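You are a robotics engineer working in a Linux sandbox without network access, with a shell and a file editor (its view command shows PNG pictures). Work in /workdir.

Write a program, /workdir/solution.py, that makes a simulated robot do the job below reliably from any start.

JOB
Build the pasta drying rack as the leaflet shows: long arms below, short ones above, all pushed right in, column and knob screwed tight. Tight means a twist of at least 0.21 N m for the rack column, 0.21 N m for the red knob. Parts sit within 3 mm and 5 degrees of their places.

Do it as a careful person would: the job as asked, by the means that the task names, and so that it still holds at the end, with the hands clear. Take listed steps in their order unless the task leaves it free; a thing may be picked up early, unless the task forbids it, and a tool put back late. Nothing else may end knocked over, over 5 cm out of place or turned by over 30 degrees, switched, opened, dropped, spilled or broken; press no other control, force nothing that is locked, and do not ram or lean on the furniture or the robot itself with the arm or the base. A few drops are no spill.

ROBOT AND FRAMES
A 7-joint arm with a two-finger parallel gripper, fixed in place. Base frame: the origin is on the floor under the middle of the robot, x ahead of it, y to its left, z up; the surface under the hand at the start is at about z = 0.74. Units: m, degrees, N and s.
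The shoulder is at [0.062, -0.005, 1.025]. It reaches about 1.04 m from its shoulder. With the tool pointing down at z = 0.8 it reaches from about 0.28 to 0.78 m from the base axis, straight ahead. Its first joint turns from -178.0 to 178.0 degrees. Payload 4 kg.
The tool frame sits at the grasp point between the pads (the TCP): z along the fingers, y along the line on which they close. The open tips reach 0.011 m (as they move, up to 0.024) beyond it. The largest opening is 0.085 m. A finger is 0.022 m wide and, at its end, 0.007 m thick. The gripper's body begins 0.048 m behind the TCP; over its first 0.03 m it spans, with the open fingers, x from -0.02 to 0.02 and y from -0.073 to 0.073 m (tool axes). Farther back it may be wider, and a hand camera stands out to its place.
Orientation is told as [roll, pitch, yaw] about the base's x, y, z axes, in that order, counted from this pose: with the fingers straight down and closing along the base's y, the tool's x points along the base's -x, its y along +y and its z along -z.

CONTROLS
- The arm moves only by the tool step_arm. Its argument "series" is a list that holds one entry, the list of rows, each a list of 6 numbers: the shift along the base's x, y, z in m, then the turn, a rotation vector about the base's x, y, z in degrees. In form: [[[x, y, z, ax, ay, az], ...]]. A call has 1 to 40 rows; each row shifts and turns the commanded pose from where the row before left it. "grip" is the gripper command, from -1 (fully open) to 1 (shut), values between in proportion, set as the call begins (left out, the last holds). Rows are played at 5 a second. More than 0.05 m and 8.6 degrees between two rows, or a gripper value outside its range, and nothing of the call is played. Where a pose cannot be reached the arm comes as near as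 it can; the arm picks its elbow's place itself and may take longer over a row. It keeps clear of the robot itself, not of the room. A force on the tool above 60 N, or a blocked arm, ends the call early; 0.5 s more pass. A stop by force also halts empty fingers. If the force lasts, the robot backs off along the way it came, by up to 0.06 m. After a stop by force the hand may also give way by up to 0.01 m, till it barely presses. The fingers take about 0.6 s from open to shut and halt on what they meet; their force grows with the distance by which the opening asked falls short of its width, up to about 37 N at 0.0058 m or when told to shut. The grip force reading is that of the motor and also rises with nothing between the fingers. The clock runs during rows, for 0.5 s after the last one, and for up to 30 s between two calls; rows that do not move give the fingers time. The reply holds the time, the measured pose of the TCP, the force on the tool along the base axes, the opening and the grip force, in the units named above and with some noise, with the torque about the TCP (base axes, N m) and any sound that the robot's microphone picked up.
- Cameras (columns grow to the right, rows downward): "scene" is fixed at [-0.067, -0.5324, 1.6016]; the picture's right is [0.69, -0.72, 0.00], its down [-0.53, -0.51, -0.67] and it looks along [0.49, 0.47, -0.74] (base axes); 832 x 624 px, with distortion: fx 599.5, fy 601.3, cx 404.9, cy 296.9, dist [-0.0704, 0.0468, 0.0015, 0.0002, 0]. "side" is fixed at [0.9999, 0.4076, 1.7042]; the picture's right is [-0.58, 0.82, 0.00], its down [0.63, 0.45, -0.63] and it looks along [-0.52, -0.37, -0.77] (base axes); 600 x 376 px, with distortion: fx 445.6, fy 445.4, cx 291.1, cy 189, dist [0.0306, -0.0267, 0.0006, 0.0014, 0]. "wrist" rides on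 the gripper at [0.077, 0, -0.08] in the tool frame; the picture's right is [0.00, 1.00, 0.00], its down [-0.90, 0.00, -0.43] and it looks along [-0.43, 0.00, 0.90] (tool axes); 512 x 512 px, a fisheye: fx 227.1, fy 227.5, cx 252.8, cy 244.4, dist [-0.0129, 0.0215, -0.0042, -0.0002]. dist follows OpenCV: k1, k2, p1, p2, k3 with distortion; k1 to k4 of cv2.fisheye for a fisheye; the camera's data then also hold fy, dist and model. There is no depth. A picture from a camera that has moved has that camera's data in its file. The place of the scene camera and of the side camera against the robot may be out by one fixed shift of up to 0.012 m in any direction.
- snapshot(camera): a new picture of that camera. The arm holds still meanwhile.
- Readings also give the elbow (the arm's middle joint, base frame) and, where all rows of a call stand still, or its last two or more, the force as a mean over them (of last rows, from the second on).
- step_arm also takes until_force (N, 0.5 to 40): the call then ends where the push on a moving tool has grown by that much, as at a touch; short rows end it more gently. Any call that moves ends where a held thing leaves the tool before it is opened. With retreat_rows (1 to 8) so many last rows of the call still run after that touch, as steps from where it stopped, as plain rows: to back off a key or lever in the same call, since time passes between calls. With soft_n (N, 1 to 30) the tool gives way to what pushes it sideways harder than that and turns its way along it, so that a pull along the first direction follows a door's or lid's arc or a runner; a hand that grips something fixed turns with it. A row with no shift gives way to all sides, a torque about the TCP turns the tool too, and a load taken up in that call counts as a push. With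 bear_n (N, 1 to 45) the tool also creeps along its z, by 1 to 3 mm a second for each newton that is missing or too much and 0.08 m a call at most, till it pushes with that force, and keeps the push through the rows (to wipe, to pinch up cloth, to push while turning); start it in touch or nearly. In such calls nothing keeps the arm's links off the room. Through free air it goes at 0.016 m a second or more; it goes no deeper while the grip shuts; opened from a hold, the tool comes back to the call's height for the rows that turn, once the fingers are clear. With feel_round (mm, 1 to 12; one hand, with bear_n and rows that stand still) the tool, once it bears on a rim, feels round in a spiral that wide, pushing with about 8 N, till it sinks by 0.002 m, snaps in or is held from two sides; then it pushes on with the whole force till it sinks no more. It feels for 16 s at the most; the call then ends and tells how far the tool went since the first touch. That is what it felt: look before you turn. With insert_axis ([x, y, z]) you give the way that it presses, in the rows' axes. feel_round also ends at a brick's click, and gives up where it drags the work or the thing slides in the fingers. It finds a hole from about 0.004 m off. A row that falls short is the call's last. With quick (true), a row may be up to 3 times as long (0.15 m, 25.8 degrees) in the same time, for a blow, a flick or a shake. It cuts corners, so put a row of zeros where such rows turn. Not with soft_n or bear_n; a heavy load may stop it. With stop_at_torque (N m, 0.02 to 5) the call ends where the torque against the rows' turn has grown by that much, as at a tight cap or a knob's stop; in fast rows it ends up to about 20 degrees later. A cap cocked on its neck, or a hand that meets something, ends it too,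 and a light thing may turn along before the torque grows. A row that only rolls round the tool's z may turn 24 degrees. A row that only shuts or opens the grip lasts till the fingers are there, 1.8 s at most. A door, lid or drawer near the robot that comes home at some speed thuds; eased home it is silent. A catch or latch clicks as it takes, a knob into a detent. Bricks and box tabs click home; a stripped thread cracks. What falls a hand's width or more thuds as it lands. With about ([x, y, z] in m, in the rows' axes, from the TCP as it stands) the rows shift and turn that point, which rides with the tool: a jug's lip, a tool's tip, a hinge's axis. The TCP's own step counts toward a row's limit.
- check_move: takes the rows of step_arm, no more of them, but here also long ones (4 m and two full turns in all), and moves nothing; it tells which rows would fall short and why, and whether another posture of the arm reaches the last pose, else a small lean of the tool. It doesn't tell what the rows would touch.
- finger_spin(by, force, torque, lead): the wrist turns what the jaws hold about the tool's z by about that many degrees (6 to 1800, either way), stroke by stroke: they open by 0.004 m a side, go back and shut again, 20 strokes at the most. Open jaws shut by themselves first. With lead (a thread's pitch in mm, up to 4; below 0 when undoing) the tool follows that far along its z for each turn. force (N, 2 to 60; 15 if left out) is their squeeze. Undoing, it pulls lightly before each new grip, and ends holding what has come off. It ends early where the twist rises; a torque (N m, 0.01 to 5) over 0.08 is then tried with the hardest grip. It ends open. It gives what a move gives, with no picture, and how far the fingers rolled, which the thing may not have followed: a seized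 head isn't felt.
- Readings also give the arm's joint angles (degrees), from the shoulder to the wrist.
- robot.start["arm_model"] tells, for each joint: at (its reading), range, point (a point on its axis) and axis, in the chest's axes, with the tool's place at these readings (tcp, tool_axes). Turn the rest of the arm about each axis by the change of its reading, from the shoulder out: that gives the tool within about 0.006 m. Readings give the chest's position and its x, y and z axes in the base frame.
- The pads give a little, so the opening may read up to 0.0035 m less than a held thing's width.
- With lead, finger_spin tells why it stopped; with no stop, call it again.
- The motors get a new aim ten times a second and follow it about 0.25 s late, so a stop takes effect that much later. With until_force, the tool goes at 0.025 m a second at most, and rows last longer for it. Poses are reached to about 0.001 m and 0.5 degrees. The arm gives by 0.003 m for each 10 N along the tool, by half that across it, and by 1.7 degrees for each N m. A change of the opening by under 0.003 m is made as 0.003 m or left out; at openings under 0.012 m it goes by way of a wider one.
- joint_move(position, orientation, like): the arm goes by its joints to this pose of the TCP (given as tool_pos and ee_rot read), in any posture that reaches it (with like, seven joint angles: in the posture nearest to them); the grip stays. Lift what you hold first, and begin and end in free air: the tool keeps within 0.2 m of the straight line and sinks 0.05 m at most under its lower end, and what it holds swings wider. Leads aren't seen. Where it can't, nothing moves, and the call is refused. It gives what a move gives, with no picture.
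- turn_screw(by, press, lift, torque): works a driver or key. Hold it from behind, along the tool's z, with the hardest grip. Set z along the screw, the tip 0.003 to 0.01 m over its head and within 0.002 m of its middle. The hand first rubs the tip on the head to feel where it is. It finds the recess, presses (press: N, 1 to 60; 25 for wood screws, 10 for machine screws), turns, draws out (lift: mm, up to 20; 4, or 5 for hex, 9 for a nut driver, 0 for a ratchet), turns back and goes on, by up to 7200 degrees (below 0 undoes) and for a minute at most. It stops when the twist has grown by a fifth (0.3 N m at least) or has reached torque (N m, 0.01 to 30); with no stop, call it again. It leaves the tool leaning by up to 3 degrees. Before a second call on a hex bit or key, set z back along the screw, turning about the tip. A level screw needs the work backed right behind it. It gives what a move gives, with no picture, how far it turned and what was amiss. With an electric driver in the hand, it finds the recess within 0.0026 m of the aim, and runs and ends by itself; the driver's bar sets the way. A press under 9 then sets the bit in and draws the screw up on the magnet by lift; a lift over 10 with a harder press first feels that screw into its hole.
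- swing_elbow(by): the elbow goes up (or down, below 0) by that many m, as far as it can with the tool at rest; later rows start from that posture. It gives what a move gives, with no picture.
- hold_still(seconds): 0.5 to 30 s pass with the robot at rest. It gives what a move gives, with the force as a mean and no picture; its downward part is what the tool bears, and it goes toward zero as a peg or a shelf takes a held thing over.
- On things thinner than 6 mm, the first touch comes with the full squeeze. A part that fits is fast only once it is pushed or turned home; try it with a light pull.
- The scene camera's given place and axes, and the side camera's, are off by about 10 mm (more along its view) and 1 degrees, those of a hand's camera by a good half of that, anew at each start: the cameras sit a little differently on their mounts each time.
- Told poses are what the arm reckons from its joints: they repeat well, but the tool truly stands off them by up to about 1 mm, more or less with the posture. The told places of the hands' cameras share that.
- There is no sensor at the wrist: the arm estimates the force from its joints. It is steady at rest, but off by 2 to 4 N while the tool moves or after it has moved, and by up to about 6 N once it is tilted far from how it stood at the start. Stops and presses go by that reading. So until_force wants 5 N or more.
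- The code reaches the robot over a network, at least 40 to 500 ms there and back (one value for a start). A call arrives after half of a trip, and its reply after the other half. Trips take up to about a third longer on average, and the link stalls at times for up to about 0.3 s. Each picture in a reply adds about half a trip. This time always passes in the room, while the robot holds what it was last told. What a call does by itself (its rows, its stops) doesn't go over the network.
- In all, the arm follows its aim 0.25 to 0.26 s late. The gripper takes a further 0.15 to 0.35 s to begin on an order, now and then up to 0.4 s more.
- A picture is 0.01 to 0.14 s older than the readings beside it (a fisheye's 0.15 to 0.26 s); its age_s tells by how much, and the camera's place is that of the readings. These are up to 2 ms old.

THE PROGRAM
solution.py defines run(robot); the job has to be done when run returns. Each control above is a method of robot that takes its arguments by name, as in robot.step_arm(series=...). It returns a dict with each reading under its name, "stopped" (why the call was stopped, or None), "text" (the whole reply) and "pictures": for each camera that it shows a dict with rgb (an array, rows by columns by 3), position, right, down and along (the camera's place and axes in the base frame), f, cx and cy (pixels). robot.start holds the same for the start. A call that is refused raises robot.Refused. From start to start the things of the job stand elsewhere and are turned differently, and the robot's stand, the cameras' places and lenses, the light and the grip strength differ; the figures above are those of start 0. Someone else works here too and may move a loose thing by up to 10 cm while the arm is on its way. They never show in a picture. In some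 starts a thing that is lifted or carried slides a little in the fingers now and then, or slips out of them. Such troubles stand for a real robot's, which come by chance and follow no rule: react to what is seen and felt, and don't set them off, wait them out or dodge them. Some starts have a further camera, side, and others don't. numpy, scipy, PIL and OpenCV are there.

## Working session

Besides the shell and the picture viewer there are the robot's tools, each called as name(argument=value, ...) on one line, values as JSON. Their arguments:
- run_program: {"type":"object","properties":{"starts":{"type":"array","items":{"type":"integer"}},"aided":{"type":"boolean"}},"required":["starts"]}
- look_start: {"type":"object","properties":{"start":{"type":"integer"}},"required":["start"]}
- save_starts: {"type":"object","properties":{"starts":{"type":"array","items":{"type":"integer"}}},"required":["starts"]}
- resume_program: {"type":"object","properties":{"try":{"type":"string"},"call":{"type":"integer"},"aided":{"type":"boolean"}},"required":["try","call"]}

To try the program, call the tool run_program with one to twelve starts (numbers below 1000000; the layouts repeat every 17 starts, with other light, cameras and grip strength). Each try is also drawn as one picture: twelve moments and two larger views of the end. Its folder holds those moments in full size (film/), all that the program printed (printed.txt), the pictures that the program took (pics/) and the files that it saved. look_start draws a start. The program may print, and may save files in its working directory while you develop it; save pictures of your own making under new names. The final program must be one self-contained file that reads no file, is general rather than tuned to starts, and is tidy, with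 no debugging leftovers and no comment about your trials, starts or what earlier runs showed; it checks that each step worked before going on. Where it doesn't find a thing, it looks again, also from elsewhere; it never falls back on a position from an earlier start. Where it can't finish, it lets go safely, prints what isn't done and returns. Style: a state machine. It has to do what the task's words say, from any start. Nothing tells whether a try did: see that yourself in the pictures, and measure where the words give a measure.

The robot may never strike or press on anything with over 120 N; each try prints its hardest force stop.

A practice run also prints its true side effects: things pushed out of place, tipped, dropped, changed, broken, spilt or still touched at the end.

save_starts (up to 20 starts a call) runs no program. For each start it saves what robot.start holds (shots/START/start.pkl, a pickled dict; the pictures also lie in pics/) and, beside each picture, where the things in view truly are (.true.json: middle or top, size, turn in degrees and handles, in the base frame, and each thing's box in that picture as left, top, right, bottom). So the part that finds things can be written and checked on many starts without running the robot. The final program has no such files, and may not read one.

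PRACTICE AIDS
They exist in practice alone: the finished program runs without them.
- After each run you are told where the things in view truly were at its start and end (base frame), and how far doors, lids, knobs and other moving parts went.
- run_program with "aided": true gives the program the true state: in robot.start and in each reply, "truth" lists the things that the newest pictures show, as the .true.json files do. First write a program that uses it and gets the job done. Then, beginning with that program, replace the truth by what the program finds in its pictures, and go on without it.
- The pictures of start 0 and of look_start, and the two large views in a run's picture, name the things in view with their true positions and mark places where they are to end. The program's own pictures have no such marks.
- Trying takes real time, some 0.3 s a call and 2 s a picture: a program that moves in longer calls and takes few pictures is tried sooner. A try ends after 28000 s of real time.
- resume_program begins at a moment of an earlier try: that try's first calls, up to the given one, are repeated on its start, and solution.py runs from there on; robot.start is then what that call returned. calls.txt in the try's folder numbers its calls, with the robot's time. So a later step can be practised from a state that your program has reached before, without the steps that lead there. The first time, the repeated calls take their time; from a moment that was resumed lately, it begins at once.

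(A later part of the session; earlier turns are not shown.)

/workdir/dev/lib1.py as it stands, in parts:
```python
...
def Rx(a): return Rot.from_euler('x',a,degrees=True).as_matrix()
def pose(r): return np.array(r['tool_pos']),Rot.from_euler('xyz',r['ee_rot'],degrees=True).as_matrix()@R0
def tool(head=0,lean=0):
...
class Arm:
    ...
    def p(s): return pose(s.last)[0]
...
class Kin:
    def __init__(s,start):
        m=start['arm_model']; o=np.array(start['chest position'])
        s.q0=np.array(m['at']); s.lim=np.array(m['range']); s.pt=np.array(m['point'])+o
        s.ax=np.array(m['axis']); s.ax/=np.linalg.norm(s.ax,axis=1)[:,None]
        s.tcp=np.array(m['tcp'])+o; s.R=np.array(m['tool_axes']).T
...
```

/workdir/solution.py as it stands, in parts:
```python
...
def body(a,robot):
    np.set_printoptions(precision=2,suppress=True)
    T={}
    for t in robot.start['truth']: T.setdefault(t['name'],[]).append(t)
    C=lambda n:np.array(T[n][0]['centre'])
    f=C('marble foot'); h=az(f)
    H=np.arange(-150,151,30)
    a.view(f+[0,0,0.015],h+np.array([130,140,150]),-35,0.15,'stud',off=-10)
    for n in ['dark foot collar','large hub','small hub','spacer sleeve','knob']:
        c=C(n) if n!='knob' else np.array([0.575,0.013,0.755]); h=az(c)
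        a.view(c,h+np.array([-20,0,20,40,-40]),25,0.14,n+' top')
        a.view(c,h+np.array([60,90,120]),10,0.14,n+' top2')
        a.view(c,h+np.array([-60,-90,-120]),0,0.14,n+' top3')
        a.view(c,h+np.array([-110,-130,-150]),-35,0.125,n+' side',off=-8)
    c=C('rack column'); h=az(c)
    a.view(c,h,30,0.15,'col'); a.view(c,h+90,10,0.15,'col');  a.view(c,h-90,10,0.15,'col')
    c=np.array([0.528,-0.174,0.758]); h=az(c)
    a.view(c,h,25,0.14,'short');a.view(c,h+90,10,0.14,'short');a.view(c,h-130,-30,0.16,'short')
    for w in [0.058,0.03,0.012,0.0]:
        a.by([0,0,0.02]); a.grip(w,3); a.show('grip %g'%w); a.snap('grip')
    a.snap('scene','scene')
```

View /tmp/a.png

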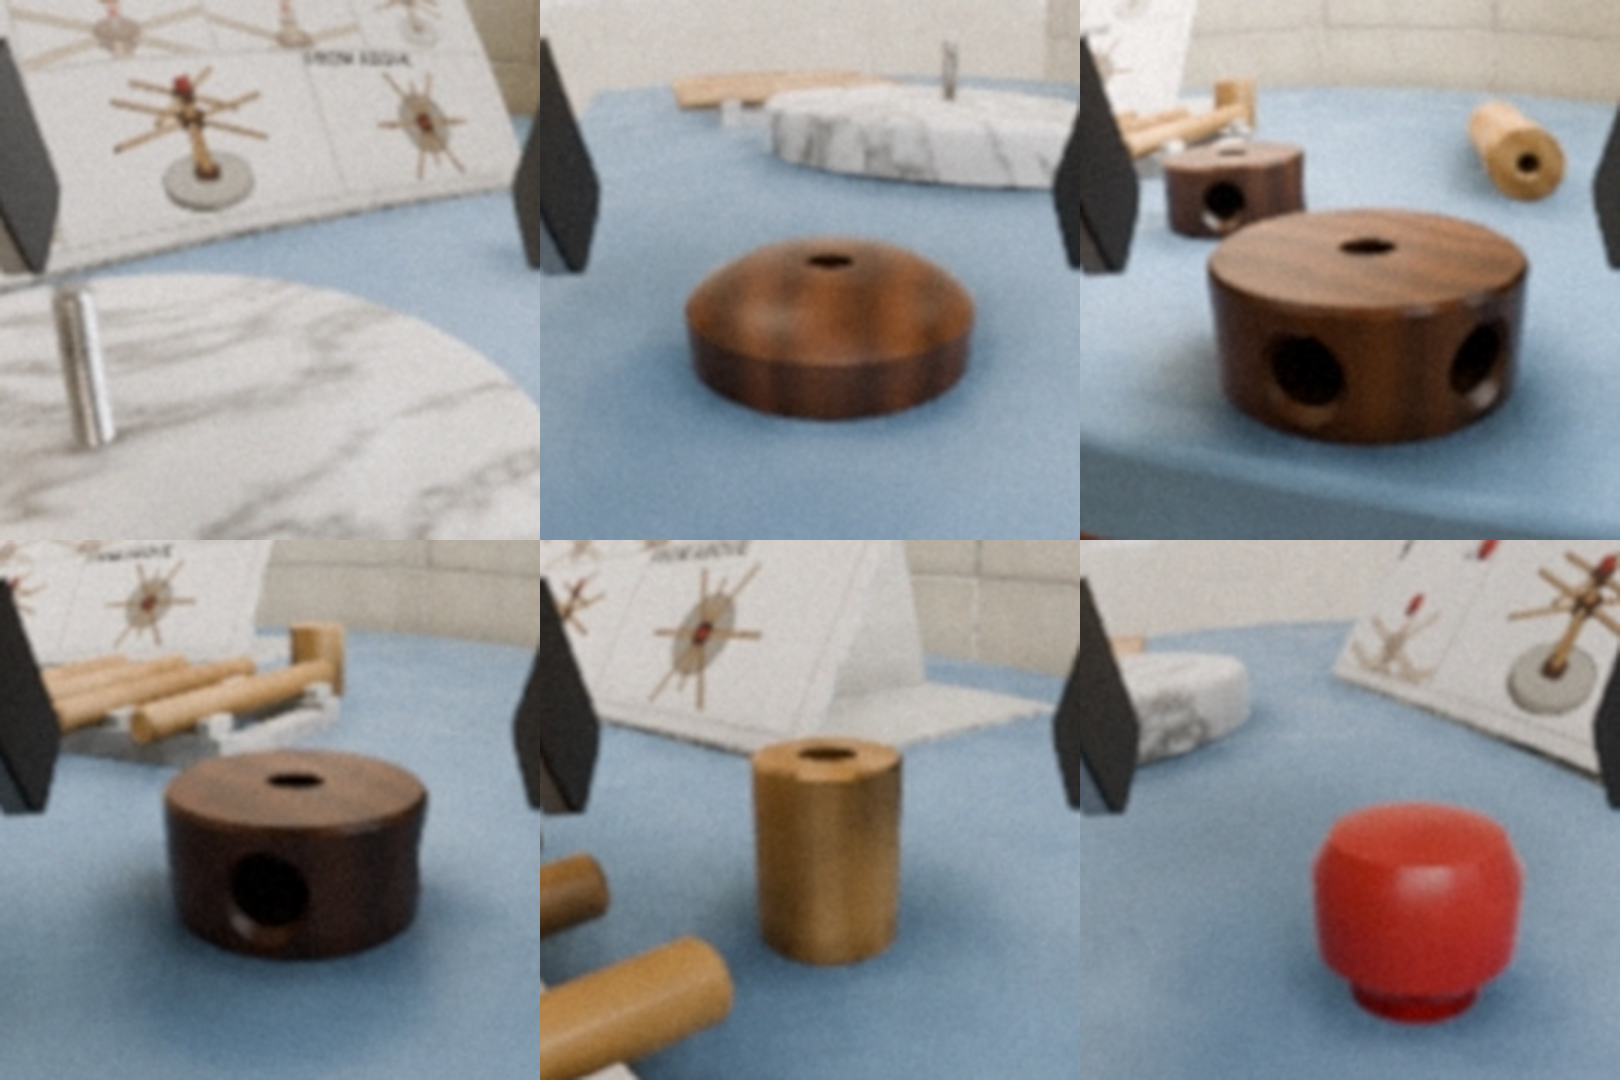

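View /tmp/b.png

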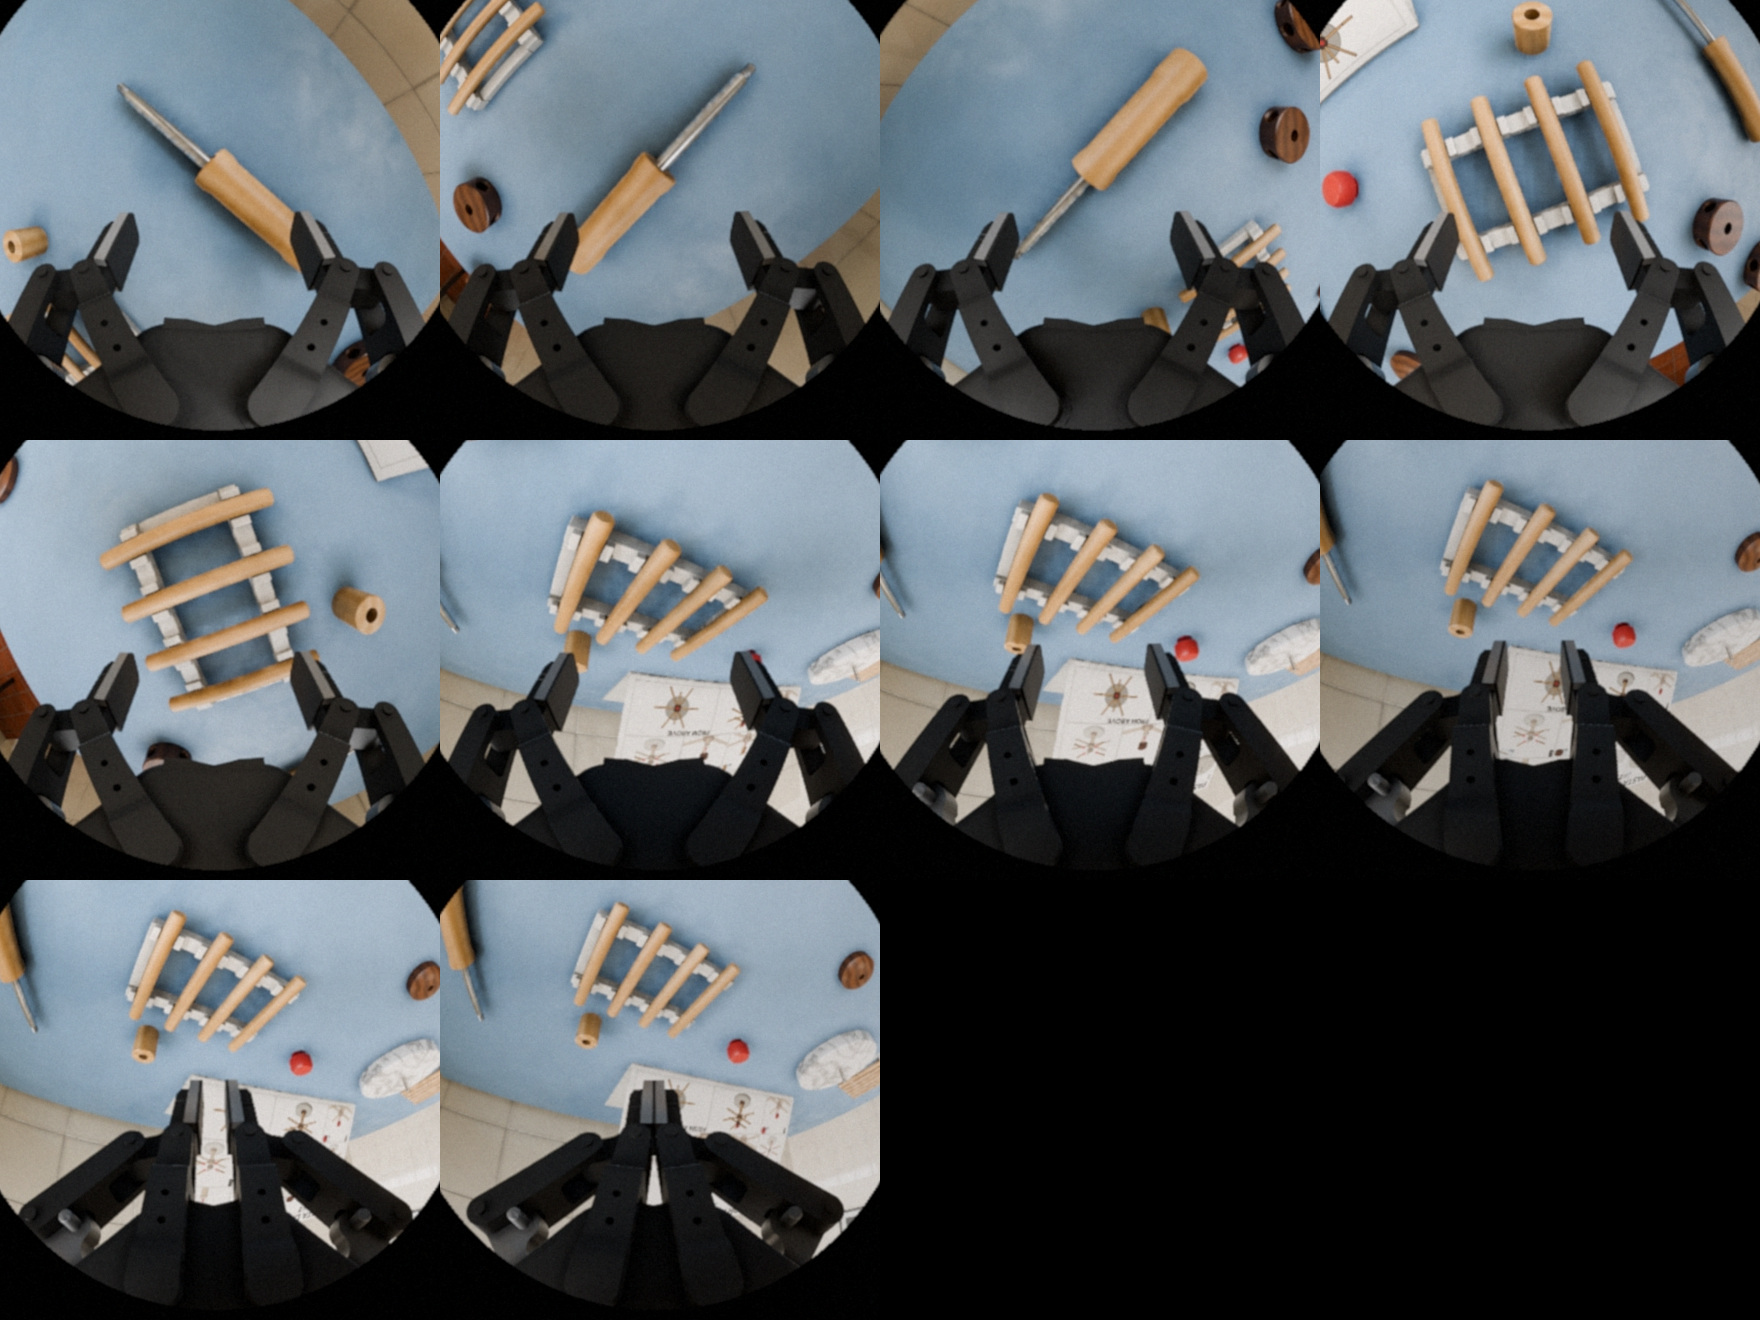

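```bash
cd /workdir; cat > dev/vis0.py <<'EOF'
import numpy as np, cv2
from scipy.spatial.transform import Rotation as Rot
from scipy.optimize import least_squares
R0=np.diag([-1.,1.,-1.]); Z=np.array([0,0,1.])
def unit(v): return v/np.linalg.norm(v,axis=-1,keepdims=True)
def rv(w): return Rot.from_rotvec(w).as_matrix()
def tip_reach(w): return 0.0243-0.05715*(1-np.sqrt(1-(w/2/0.05715-0.092)**2))
class View:
    def __init__(s,pic):
        s.rgb=pic['rgb'].astype(np.float32)
        g=cv2.GaussianBlur(s.rgb,(0,0),0.6); s.img=g
        s.p0=np.array(pic['position'],float); u,_,vt=np.linalg.svd(np.array([pic['right'],pic['down'],pic['along']],float).T); s.R0=u@vt
        s.f=np.array([pic['f'],pic['fy']]); s.c=np.array([pic['cx'],pic['cy']]); s.d=np.array(pic['dist'])
        s.tp=np.array(pic['tool_pos']); s.tR=Rot.from_euler('xyz',pic['ee_rot'],degrees=True).as_matrix()@R0
        s.w=pic['opening']; s.tag=pic['tag']; s.mount(np.zeros(6))
    def mount(s,m): s.p=s.p0+s.R0@m[:3]; s.R=s.R0@rv(m[3:])
    def project(s,X):
        c=(X-s.p)@s.R; r=np.hypot(c[...,0],c[...,1]); th=np.arctan2(r,c[...,2]); t=th*th; d=s.d
        return c[...,:2]*(th*(1+t*(d[0]+t*(d[1]+t*(d[2]+t*d[3]))))/np.maximum(r,1e-9))[...,None]*s.f+s.c
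    def sample(s,uv):
        sh=uv.shape[:-1]; m=uv.reshape(sh[0],-1,2).astype(np.float32)
        from scipy.ndimage import map_coordinates
        return np.stack([map_coordinates(s.img[...,k],[uv[...,1],uv[...,0]],order=1,mode='nearest') for k in range(3)],-1)
    def clear(s,X):
        a=(s.p-s.tp)@s.tR; d=(X-s.tp)@s.tR-a; t=tip_reach(s.w); h=s.w/2; ok=np.ones(len(X),bool); m=0.002
        boxes=[([-.02,-.075,-.15],[.022,.075,-.044])]
        for g in (1,-1):
            for x,y0,y1,z0,z1 in [(.011,h,h+.010,t-.04,t),(.014,h,h+.02,t-.05,t-.018),(.02,min(h,.01),h+.035,-.06,t-.04)]:
                boxes.append(([-x-m,min(g*(y0-m),g*(y1+m)),z0],[x+m,max(g*(y0-m),g*(y1+m)),z1+m]))
        for lo,hi in boxes:
            t0=(np.array(lo)-a)/d; t1=(np.array(hi)-a)/d
            n=np.minimum(t0,t1).max(1); f=np.maximum(t0,t1).min(1)
            ok&=~((n<f)&(f>0)&(n<1.5))
        return ok&(np.linalg.norm(s.project(X)-s.c,axis=1)<240)
def frame(axis):
    x=unit(np.cross([0.3,1,0.01] if abs(axis[2])>0.7 else [0,0,1.],axis)); return np.c_[x,np.cross(axis,x),axis]
def contour(prof,cam,step=0.0015):
    "silhouette points, tangents, outward normals of a solid of revolution; body frame"
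    z,r=np.array(prof).T; z=np.r_[z[0],z,z[-1]]; r=np.r_[0,r,0]
    n=unit(np.c_[np.diff(z),-np.diff(r)]); rho=np.hypot(cam[0],cam[1])+1e-9; ph=np.arctan2(cam[1],cam[0])
    P=[];T=[];N=[];I=[]
    def face(j,c): return n[j,0]*(rho*c-r[j])+n[j,1]*(cam[2]-z[j])>0
    for j in range(1,len(z)-1):
        if n[j-1,0]*n[j,1]-n[j-1,1]*n[j,0]<=0: continue
        a=np.linspace(0,2*np.pi,int(np.clip(2*np.pi*r[j]/step,24,160)),endpoint=False)
        a=a[face(j-1,np.cos(a-ph))!=face(j,np.cos(a-ph))]
        e=np.c_[np.cos(a),np.sin(a),0*a]; m=n[j-1]+n[j]
        P.append(e*r[j]+Z*z[j]); T.append(np.cross(Z,e)); N.append(e*m[0]+Z*m[1]); I.append(np.c_[0*a+j-1,0*a])
    for j in range(1,len(z)-2):
        if abs(n[j,0])<1e-6: continue
        c=(r[j]-n[j,1]*(cam[2]-z[j])/n[j,0])/rho
        if abs(c)>=1: continue
        k=int(np.hypot(z[j+1]-z[j],r[j+1]-r[j])/step); u=(np.arange(k)+.5)/max(k,1)
        for a in (ph+np.arccos(c),ph-np.arccos(c)):
            e=np.array([np.cos(a),np.sin(a),0]); A=e*r[j]+Z*z[j]; B=e*r[j+1]+Z*z[j+1]
            P.append(A+u[:,None]*(B-A)); T.append(np.tile(unit(B-A),(k,1))); N.append(np.tile(e*n[j,0]+Z*n[j,1],(k,1))); I.append(np.c_[0*u+j-1,u])
    P,T,N,I=map(np.vstack,(P,T,N,I))
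    Q=P[:,None]+unit(cam-P)[:,None]*np.geomspace(0.002,0.2,24)[:,None]
    hid=(np.hypot(Q[...,0],Q[...,1])<np.interp(Q[...,2],z[1:-1],r[1:-1],left=0,right=0)-0.0003).any(1)
    return P[~hid],T[~hid],N[~hid],I[~hid]
def ring(r,z,n=40):
    a=np.linspace(0,2*np.pi,n,endpoint=False); e=np.c_[np.cos(a),np.sin(a),0*a]
    return e*r+Z*z,np.cross(Z,e),e
def edges(v,X,T,N,reach,warm,light):
    uv=v.project(X); t=unit(v.project(X+1e-4*T)-uv); n=np.c_[t[:,1],-t[:,0]]
    n*=np.sign(((v.project(X+1e-4*N)-uv)*n).sum(1))[:,None]
    s=np.arange(-reach-3,reach+3.01,0.5)
    C=v.sample(uv[:,None,None]+s[None,:,None,None]*n[:,None,None]+np.array([-1,0,1])[None,None,:,None]*t[:,None,None]).mean(2)
    L=np.log(C+0.15*v.img[100:300,100:400].mean()); F=warm*(L[...,0]-L[...,2])+light*L.mean(2)
    g=(F[:,4:-8]-F[:,8:-4])*np.exp(-0.5*(s[6:-6]/(1.2*reach))**2); k=g.argmax(1)+6; i=np.arange(len(X))
    d=C[i,k-4]-C[i,k+4]; W=(C[i[:,None],k[:,None]+np.arange(-6,7)]*d[:,None]).sum(2)
    G=W[:,:-2]-W[:,2:]; j=G[:,1:-1].argmax(1)+1; a,b,c=G[i,j-1],G[i,j],G[i,j+1]
    off=s[k]+0.5*(j-5+np.clip(0.5*(a-c)/np.minimum(a-2*b+c,-1e-6),-1,1))
    return uv+off[:,None]*n,n,g.max(1)
EOF
cat > dev/ba0.py <<'EOF'
import sys,pickle; sys.path.insert(0,'/workdir/dev')
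from vis0 import *
np.set_printoptions(precision=2,suppress=True,linewidth=150)
L=pickle.load(open('/workdir/runs/006_start5/log.pkl','rb'))
mm=lambda p:np.array(p)/1000.
prof={'dark foot collar':mm([(0,27),(9,27),(18,15)]),'large hub':mm([(0,28),(1,29),(23,29),(24,28)]),'small hub':mm([(0,23),(1,24),(23,24),(24,23)]),
'spacer sleeve':mm([(0,12),(1,13),(35,13),(36,12)]),'knob':mm([(0,10),(6,10),(6.01,13),(10,16),(24,16),(29,13)])}
bore={'dark foot collar':5,'large hub':5.4,'small hub':5.4,'spacer sleeve':5.4}
pos={'dark foot collar':[0.376,0.023,.74],'large hub':[.337,-.378,.74],'small hub':[.426,-.306,.74],'spacer sleeve':[.625,-.209,.74],'knob':[.567,.013,.74]}
names=list(prof); V=[(View(p),n) for p in L for n in names if p['tag'].startswith(n)]
x=np.r_[np.zeros(6),np.array([pos[n] for n in names]).ravel()]
for it,reach in enumerate([14,14,10,6,4,3,2,2]):
    obs=[]
    for v,n in V:
        v.mount(x[:6]); k=names.index(n); o=x[6+3*k:9+3*k]
        P,T,N,I=contour(prof[n],v.p-o); ok=v.clear(P+o); P,T,N=P[ok],T[ok],N[ok]
        e,nn,g=edges(v,P+o,T,N,reach,1,-0.5 if 'hub' in n or 'collar' in n else 0); ok=g>0.08
        obs.append((v,k,P[ok],e[ok],nn[ok],'out'))
        if n in bore and 'top' in v.tag and it>2:
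            P,T,N=ring(bore[n]/1000,prof[n][-1,0]); e,nn,g=edges(v,P+o,T,N,reach,0,-1); obs.append((v,k,P,e,nn,'bore'))
    def res(x,split=False):
        out=[]
        for v,k,P,e,nn,_ in obs:
            v.mount(x[:6]); out.append(((v.project(P+x[6+3*k:9+3*k])-e)*nn).sum(1))
        return out if split else np.concatenate(out)
    x=least_squares(res,x,loss='soft_l1',f_scale=max(0.5,reach/5),x_scale=0.001).x
    print(reach,x[:3]*1000,np.degrees(x[3:6]),np.median(np.abs(res(x))))
print((x[6:].reshape(-1,3)*1000))
for (v,k,P,e,nn,kind),r in zip(obs,res(x,True)):
    A=np.c_[nn,np.ones(len(r))]; c=least_squares(lambda c:A@c-r,np.zeros(3),loss='soft_l1',f_scale=.3).x
    print(v.tag,kind,len(r),'shift px',c[:2],'grow',-c[2].round(2),'mad',np.median(np.abs(A@c-r)).round(2))
pickle.dump(x,open('/tmp/x5.pkl','wb'))
ims=[]
for v,n in V:
    if 'side' not in v.tag: continue
    k=names.index(n); o=x[6+3*k:9+3*k]; P,T,N,I=contour(prof[n],v.p-o,0.001); uv=v.project(P+o); c=uv.mean(0).astype(int)-64
    im=cv2.resize(v.rgb[c[1]:c[1]+128,c[0]:c[0]+128].astype('uint8'),None,fx=4,fy=4,interpolation=cv2.INTER_CUBIC)
    for u in (uv-c+.5)*4: cv2.circle(im,tuple(u.astype(int)),1,(0,255,0),-1)
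    ims.append(im[::-1,::-1])
cv2.imwrite('/tmp/a.png',np.vstack([np.hstack(ims[:3]),np.hstack(ims[3:]+[ims[0]*0])])[...,::-1])
EOF
python3 dev/ba0.py
```

```text
14 [-2.25  3.87 -4.27] [ 0.96  1.76 -0.93] 0.5400065675584944
14 [-1.15  3.1  -3.54] [0.7  1.32 0.23] 0.46042352595401054
10 [-1.01  3.19 -3.45] [0.72 1.26 0.1 ] 0.40871814863347883
6 [-0.03  2.95 -3.53] [0.6  0.86 0.37] 0.46279207574912296
4 [ 0.02  2.77 -3.46] [0.52 0.84 0.39] 0.44682445636958945
3 [ 0.02  2.7  -3.44] [0.49 0.83 0.37] 0.43952514183741775
2 [-0.02  2.65 -3.43] [0.47 0.85 0.35] 0.42675639603676085
2 [-0.03  2.66 -3.43] [0.47 0.85 0.34] 0.4237816306855624
[[ 376.81   22.72  740.73]
 [ 336.66 -378.54  739.81]
 [ 426.51 -307.38  739.85]
 [ 625.12 -209.65  740.17]
 [ 572.65   17.68  745.71]]
dark foot collar top2 out 123 shift px [-0.01 -0.3 ] grow 0.16 mad 0.09
dark foot collar top2 bore 40 shift px [0.15 0.3 ] grow -1.76 mad 0.06
dark foot collar top3 out 123 shift px [-0.21 -0.55] grow 0.29 mad 0.11
dark foot collar top3 bore 40 shift px [-0.12  0.26] grow -1.59 mad 0.11
dark foot collar side out 122 shift px [-0.25  0.45] grow 0.02 mad 0.39
large hub top out 121 shift px [-0.11 -0.07] grow 0.09 mad 0.07
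large hub top bore 40 shift px [0.13 0.11] grow -1.07 mad 0.13
large hub top2 out 133 shift px [0.04 0.1 ] grow 0.12 mad 0.16
large hub top2 bore 40 shift px [0.02 0.01] grow -0.61 mad 0.1
large hub top3 out 149 shift px [0.27 0.15] grow -0.19 mad 0.14
large hub top3 bore 40 shift px [ 0.37 -0.08] grow -0.65 mad 0.06
large hub side out 128 shift px [-0.22 -0.13] grow -0.15 mad 0.15
small hub top out 100 shift px [-0.26  0.01] grow 0.02 mad 0.07
small hub top bore 40 shift px [-0.37  0.33] grow -0.87 mad 0.07
small hub top2 out 128 shift px [0.02 0.21] grow -0.16 mad 0.12
small hub top2 bore 40 shift px [0.21 0.16] grow -0.67 mad 0.06
small hub top3 out 128 shift px [-0.04  0.11] grow -0.25 mad 0.21
small hub top3 bore 40 shift px [ 0.19 -0.03] grow -0.65 mad 0.04
small hub side out 126 shift px [ 0.28 -0.25] grow -0.22 mad 0.15
spacer sleeve top out 54 shift px [0.13 0.18] grow 0.85 mad 0.09
spacer sleeve top bore 40 shift px [ 0.41 -0.24] grow -0.92 mad 0.06
spacer sleeve top2 out 98 shift px [0.23 0.04] grow 0.83 mad 0.14
spacer sleeve top2 bore 40 shift px [0.26 0.01] grow -0.76 mad 0.04
spacer sleeve top3 out 98 shift px [ 0.04 -0.08] grow 0.78 mad 0.1
spacer sleeve top3 bore 40 shift px [ 0.28 -0.1 ] grow -0.59 mad 0.08
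spacer sleeve side out 96 shift px [0.04 0.73] grow 0.79 mad 0.13
knob top out 0 shift px [0. 0.] grow -0.0 mad nan
knob top2 out 7 shift px [ 0.52 67.  ] grow 66.14 mad 0.1
knob top3 out 0 shift px [0. 0.] grow -0.0 mad nan
knob side out 22 shift px [1.59 2.33] grow -2.75 mad 1.16
numpy/_core/fromnumeric.py:3860: RuntimeWarning: Mean of empty slice.
  return _methods._mean(a, axis=axis, dtype=dtype,
numpy/_core/_methods.py:144: RuntimeWarning: invalid value encountered in scalar divide
  ret = ret.dtype.type(ret / rcount)
```

View /tmp/a.png

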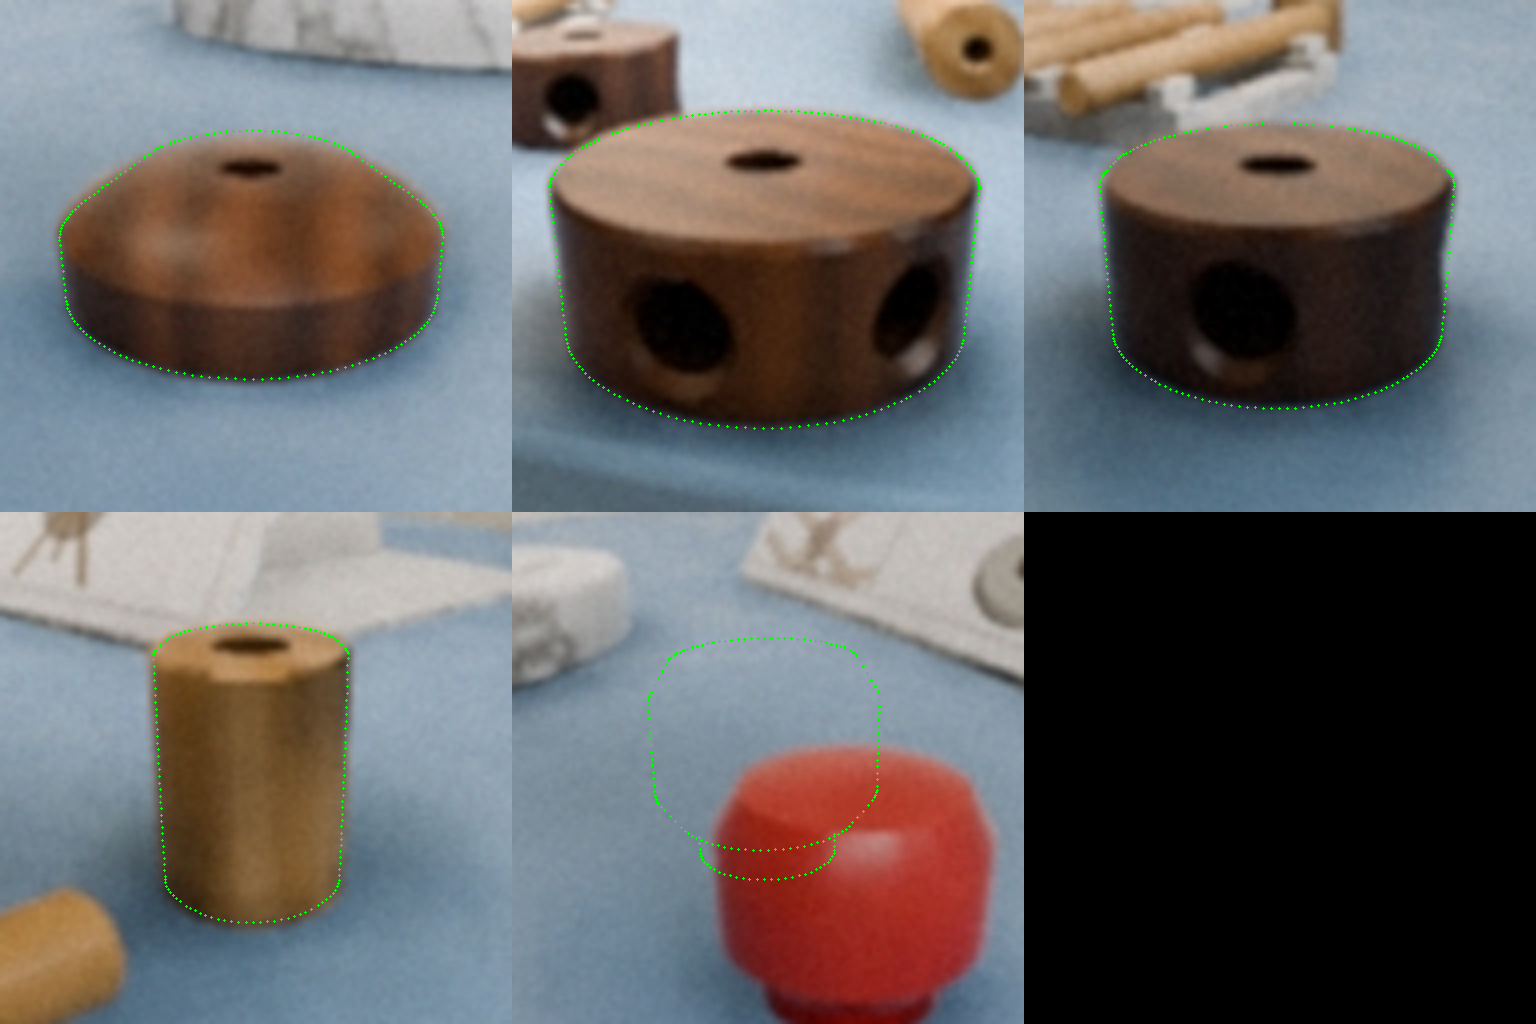

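```bash
cd /workdir; cat > dev/ba1.py <<'EOF'
import sys,pickle; sys.path.insert(0,'/workdir/dev')
from vis0 import *
np.set_printoptions(precision=2,suppress=True,linewidth=150)
L=pickle.load(open('/workdir/runs/006_start5/log.pkl','rb')); L5=pickle.load(open('/workdir/runs/005_start5/log.pkl','rb'))
m=pickle.load(open('/tmp/x5.pkl','rb'))[:6]
ims=[]
def fit(name,views,proffn,par,o,axis,light,free_axis=False,warm=1,fixz=False,show=()):
    V=[View(p) for p in views]
    for v in V: v.mount(m)
    par=np.array(par,float); x=np.r_[o,0,0,par/1000]; F0=frame(unit(np.array(axis,float)))
    def body(x): return x[:3],F0@rv([x[3],x[4],0])
    for it,reach in enumerate([25,25,14,10,6,4,3,2,2,2]):
        obs=[]; oo,F=body(x); pr=np.array(proffn(x[5:]*1000))/1000
        for v in V:
            P,T,N,I=contour(pr,(v.p-oo)@F,0.001); X=P@F.T+oo; ok=v.clear(X)
            e,nn,g=edges(v,X[ok],T[ok]@F.T,N[ok]@F.T,reach,warm,light); k=g>0.06
            obs.append((v,unit(P[ok][k]*[1,1,0]),I[ok][k].sum(1),e[k],nn[k]))
        x0=x.copy()
        def res(x,split=False):
            oo,F=body(x); pr=np.array(proffn(x[5:]*1000))/1000; out=[]
            for v,E,I,e,nn in obs:
                P=E*np.interp(I,np.arange(len(pr)),pr[:,1])[:,None]+Z*np.interp(I,np.arange(len(pr)),pr[:,0])[:,None]
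                out.append(((v.project(P@F.T+oo)-e)*nn).sum(1))
            if split: return out
            return np.r_[np.concatenate(out),x[3:5]*(1 if free_axis else 1e5),(x[5:]-par/1000)*(1e6 if reach>6 else 300),(x[2]-o[2])*(1e6 if fixz else 0)]
        x=least_squares(res,x,loss=lambda z:np.array([np.where(np.arange(len(z))<len(z)-3-len(par),a,b) for a,b in zip((2*(np.sqrt(1+z)-1),(1+z)**-.5,-.5*(1+z)**-1.5),(z,1+0*z,0*z))]),f_scale=max(0.3,reach/6),x_scale=0.001).x
    oo,F=body(x); pr=np.array(proffn(x[5:]*1000))
    print(name,'o',oo*1000,'axis',F[:,2].round(4).tolist(),'prof',pr.round(1).tolist(),'mad',[round(float(np.median(np.abs(r))),2) for r in res(x,True)])
    for i in show:
        v=V[i]; P,T,N,I=contour(pr/1000,(v.p-oo)@F,0.0015); uv=v.project(P@F.T+oo); n=int(max(np.ptp(uv,axis=0))/2+12); c=((uv.max(0)+uv.min(0))/2).astype(int)-n
        im=cv2.resize(v.rgb[c[1]:c[1]+2*n,c[0]:c[0]+2*n].astype('uint8'),(560,560),interpolation=cv2.INTER_CUBIC)
        for u in (uv-c+.5)*560/(2*n): cv2.circle(im,tuple(u.astype(int)),1,(0,255,0),-1)
        ims.append(im[::-1,::-1])
S=lambda t:[p for p in L if p['tag'].startswith(t)]
fit('collar',S('dark'),lambda p:[(0,p[0]),(p[1],p[0]),(p[2],p[3]),(18,p[4])],[27,9,15,20,14],[.3768,.0227,.74],Z,-.5,fixz=True,show=[2])
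fit('sleeve',S('spacer'),lambda p:[(0,p[0]-p[1]),(p[1],p[0]),(p[2]-p[1],p[0]),(p[2],p[0]-p[1])],[13.4,.8,36],[.625,-.2096,.74],Z,0,fixz=True)
fit('large',S('large'),lambda p:[(0,p[0]-p[1]),(p[1],p[0]),(p[2]-p[1],p[0]),(p[2],p[0]-p[1])],[29,1,24],[.3367,-.3785,.74],Z,-.5,fixz=True)
fit('small',S('small'),lambda p:[(0,p[0]-p[1]),(p[1],p[0]),(p[2]-p[1],p[0]),(p[2],p[0]-p[1])],[24,1,24],[.4265,-.3074,.74],Z,-.5,fixz=True)
fit('knob',S('knob'),lambda p:[(0,p[0]),(p[1],p[0]),(p[1]+.01,p[2]),(p[3],p[4]),(p[5],p[4]),(p[6],p[7])],[10,6,13,10,16,24,29,13],[.562,.003,.74],Z,0,fixz=True,show=[3])
ax=np.array([np.cos(np.radians(-78)),np.sin(np.radians(-78)),-0.01])
c=np.array([.578,-.378,.754])
v=View(S('col')[0]); v.mount(m); print(v.project(c+ax*0.1))
fit('col',S('col'),lambda p:[(0,p[0]-1),(1,p[0]),(p[1],p[0]),(p[2],p[3]),(p[4],p[3]),(p[5],p[6]),(p[7],p[6]),(p[7]+.01,p[8]),(p[9],p[8]),(p[9]+.01,p[10]),(p[11],p[10])],[15,20,28,13,95,103,14,108,4.8,190,4,200],c-ax*0.1,ax,0,True,show=[0,2])
fit('foot',[p for p in L5 if p['tag']=='foot'],lambda p:[(0,p[0]-p[3]),(p[3],p[0]),(p[1]-p[2],p[0]),(p[1],p[0]-p[2])],[90,25,3,1],[.496,.219,.74] if 0 else np.r_[[t['centre'] for t in L5[0]['truth'] if 'marble' in t['name']][0][:2],.74],Z,0.3,fixz=True,show=[0])
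fit('dowel',S('short'),lambda p:[(0,p[0]-p[1]),(p[1],p[0]),(p[2]-p[1],p[0]),(p[2],p[0]-p[1])],[6,1,115],[.528-.0575,-.155,.758],[1,0,0],0,True,show=[0])
cv2.imwrite('/tmp/a.png',np.vstack([np.hstack(ims[:3]),np.hstack(ims[3:6])])[...,::-1])
EOF
python3 dev/ba1.py
```

```text
collar o [376.75  22.85 740.  ] axis [0.0, 0.0, 1.0] prof [[0.0, 26.9], [10.9, 26.9], [16.0, 19.2], [18.0, 13.1]] mad [0.11, 0.12, 0.26]
sleeve o [ 625.15 -209.58  740.  ] axis [0.0, -0.0, 1.0] prof [[0.0, 13.1], [0.3, 13.5], [35.4, 13.5], [35.7, 13.1]] mad [0.17, 0.16, 0.11, 0.14]
large o [ 336.64 -378.54  740.  ] axis [-0.0, 0.0, 1.0] prof [[0.0, 28.0], [1.0, 29.0], [22.8, 29.0], [23.8, 28.0]] mad [0.09, 0.29, 0.24, 0.24]
small o [ 426.48 -307.41  740.  ] axis [-0.0, -0.0, 1.0] prof [[0.0, 22.8], [1.1, 23.9], [22.8, 23.9], [24.0, 22.8]] mad [0.18, 0.22, 0.2, 0.21]
knob o [573.52 -12.46 740.  ] axis [-0.0, -0.0, 1.0] prof [[0.0, 10.8], [0.1, 10.8], [0.2, 10.5], [8.3, 15.7], [20.5, 15.7], [26.7, 13.1]] mad [0.35, 0.26, 0.29, 0.24]
[332.96 148.7 ]
col o [ 525.46 -314.12  816.52] axis [0.4738, -0.6587, -0.5845] prof [[0.0, 9.8], [1.0, 10.8], [20.0, 10.8], [28.0, 13.5], [94.4, 13.5], [106.6, 10.4], [111.3, 10.4], [111.4, 4.2], [190.0, 4.2], [190.0, 4.0], [200.0, 4.0]] mad [0.57, 1.3, 0.8]
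foot o [512.51 168.02 740.  ] axis [-0.0, -0.0, 1.0] prof [[0.0, 88.8], [1.0, 89.8], [24.9, 89.8], [26.5, 88.3]] mad [0.33, 0.59, 0.65, 0.45, 0.7]
dowel o [ 469.86 -156.1   757.46] axis [1.0, -0.0005, -0.0002] prof [[0.0, 3.9], [2.2, 6.1], [114.6, 6.1], [116.8, 3.9]] mad [0.29, 0.23, 0.28]
```

View /tmp/a.png

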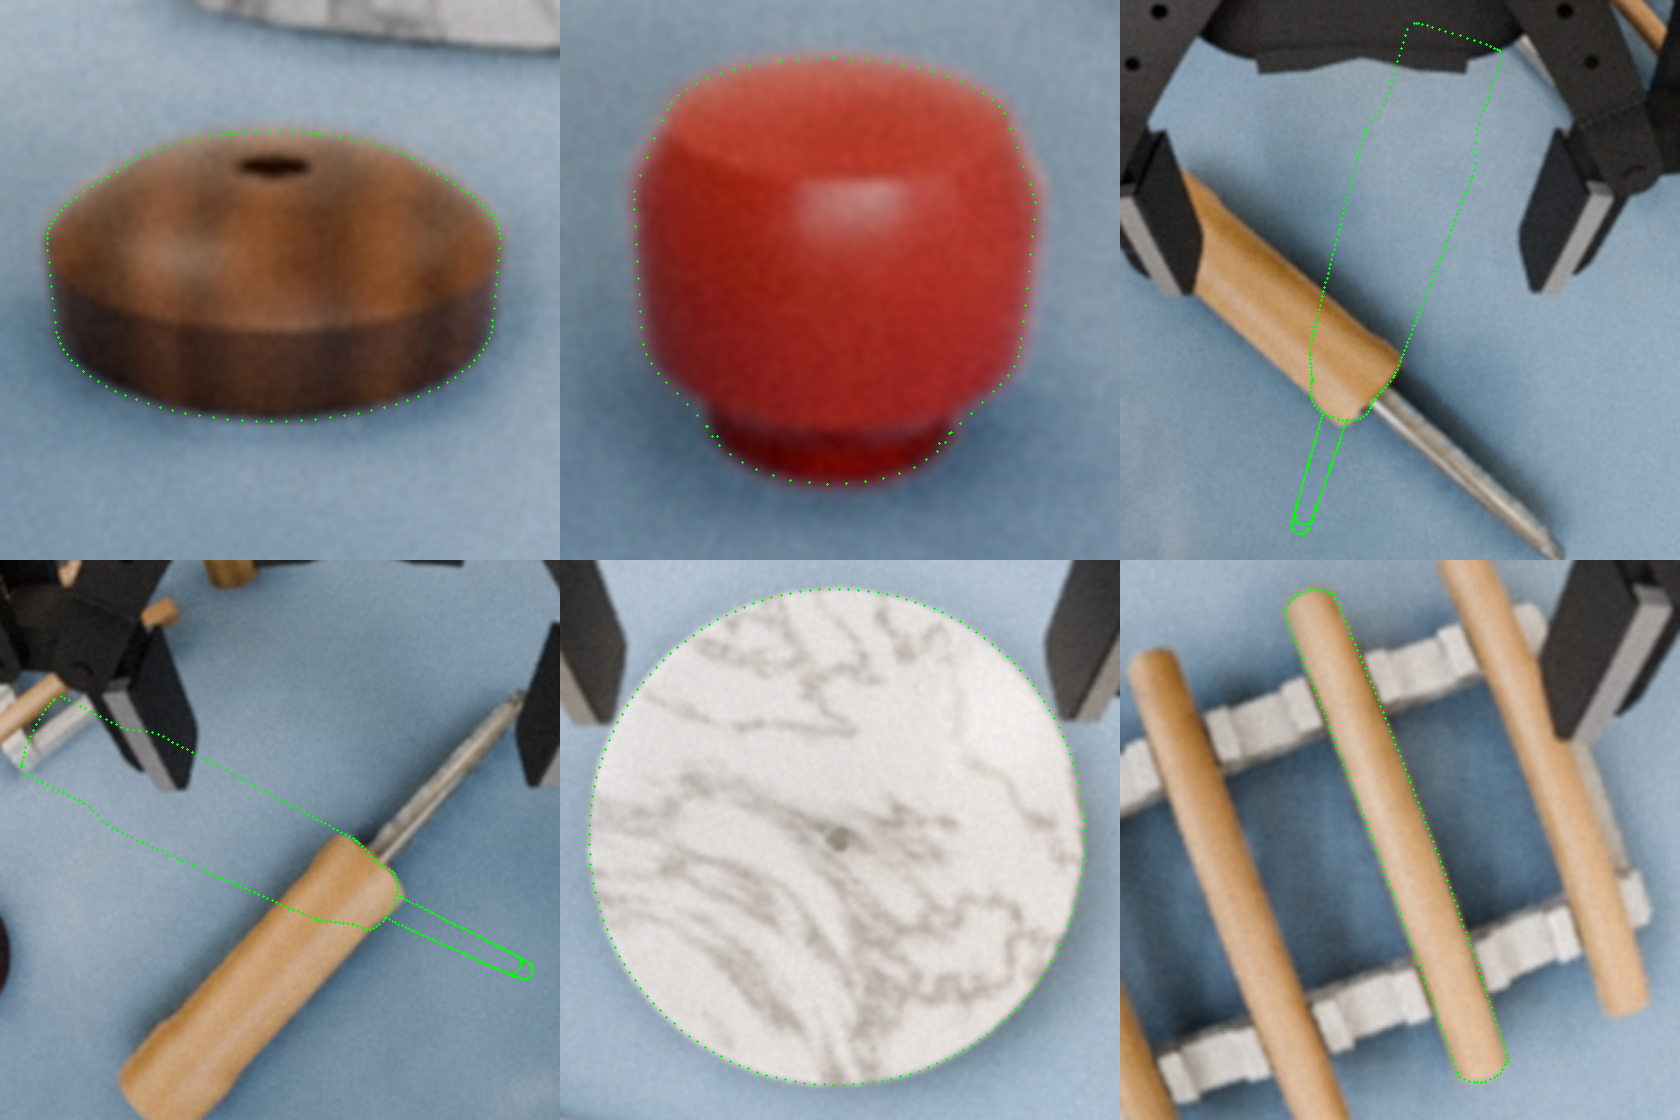

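```bash
cd /workdir; python3 - <<'EOF'
s=open('dev/ba1.py').read()
a=s.index("fit('collar'")
s=s[:a]+'''
fit('knob',S('knob'),lambda p:[(0,p[0]),(p[1],p[0]),(p[1]+.01,p[2]),(p[3],p[4]),(p[5],p[4]),(p[6],p[7])],[10,4.5,11,9,16,21,27,13],[.5735,-.0125,.74],Z,0,fixz=True,show=[3]) if 0 else 0
ax=np.array([np.cos(np.radians(12)),np.sin(np.radians(12)),-0.01])
c=np.array([.578,-.378,.754])
fit('col',S('col'),lambda p:[(0,p[0]-1),(1,p[0]),(p[1],p[0]),(p[2],p[3]),(p[4],p[3]),(p[5],p[6]),(p[7],p[6]),(p[7]+.01,p[8]),(p[9],p[8]),(p[9]+.01,p[10]),(p[11],p[10])],[15,20,28,13,95,103,14,108,4.8,190,4,200],c-ax*0.1,ax,0,True,show=[0,2])
fit('dowel',S('short'),lambda p:[(0,p[0]-p[1]),(p[1],p[0]),(p[2]-p[1],p[0]),(p[2],p[0]-p[1])],[6,1,115],[.528-.0575,-.155,.758],[1,0,0],0,True,show=[])
cv2.imwrite('/tmp/a.png',np.hstack(ims)[...,::-1])
V=[View(p) for p in L5 if p['tag']=='foot']
pr=np.array([(0,89),(1,90),(24,90),(26,88)])/1000; o=np.array([.5125,.168,.74])
for v in V:
    v.mount(m); P,T,N,I=contour(pr,v.p-o); ok=v.clear(P+o); e,nn,g=edges(v,P[ok]+o,T[ok],N[ok],3,1,.3); r=((v.project(P[ok]+o)-e)*nn).sum(1)
    A=np.c_[nn,np.ones(len(r))]; c=least_squares(lambda c:A@c-r,np.zeros(3),loss='soft_l1',f_scale=.3).x
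    print(len(r),'shift px',c[:2],'grow',-c[2].round(2),'mad',np.median(np.abs(A@c-r)).round(2))
'''
open('dev/ba2.py','w').write(s)
EOF
python3 dev/ba2.py
```

```text
col o [ 479.33 -400.7   754.7 ] axis [0.9764, 0.2161, -0.0011] prof [[0.0, 14.1], [1.0, 15.1], [22.1, 15.1], [29.0, 13.7], [92.1, 13.7], [98.1, 14.8], [105.8, 14.8], [105.8, 4.0], [188.7, 4.0], [188.7, 2.9], [200.7, 2.9]] mad [0.39, 0.22, 0.28]
dowel o [ 469.86 -156.1   757.46] axis [1.0, -0.0005, -0.0002] prof [[0.0, 3.9], [2.2, 6.1], [114.6, 6.1], [116.8, 3.9]] mad [0.29, 0.23, 0.28]
130 shift px [-0.56  0.05] grow 0.15 mad 0.14
127 shift px [-0.78  0.22] grow 0.17 mad 0.12
155 shift px [-1.02  0.06] grow 0.2 mad 0.12
133 shift px [-0.62 -0.13] grow 0.19 mad 0.11
159 shift px [-1.   -0.34] grow 0.15 mad 0.12
```

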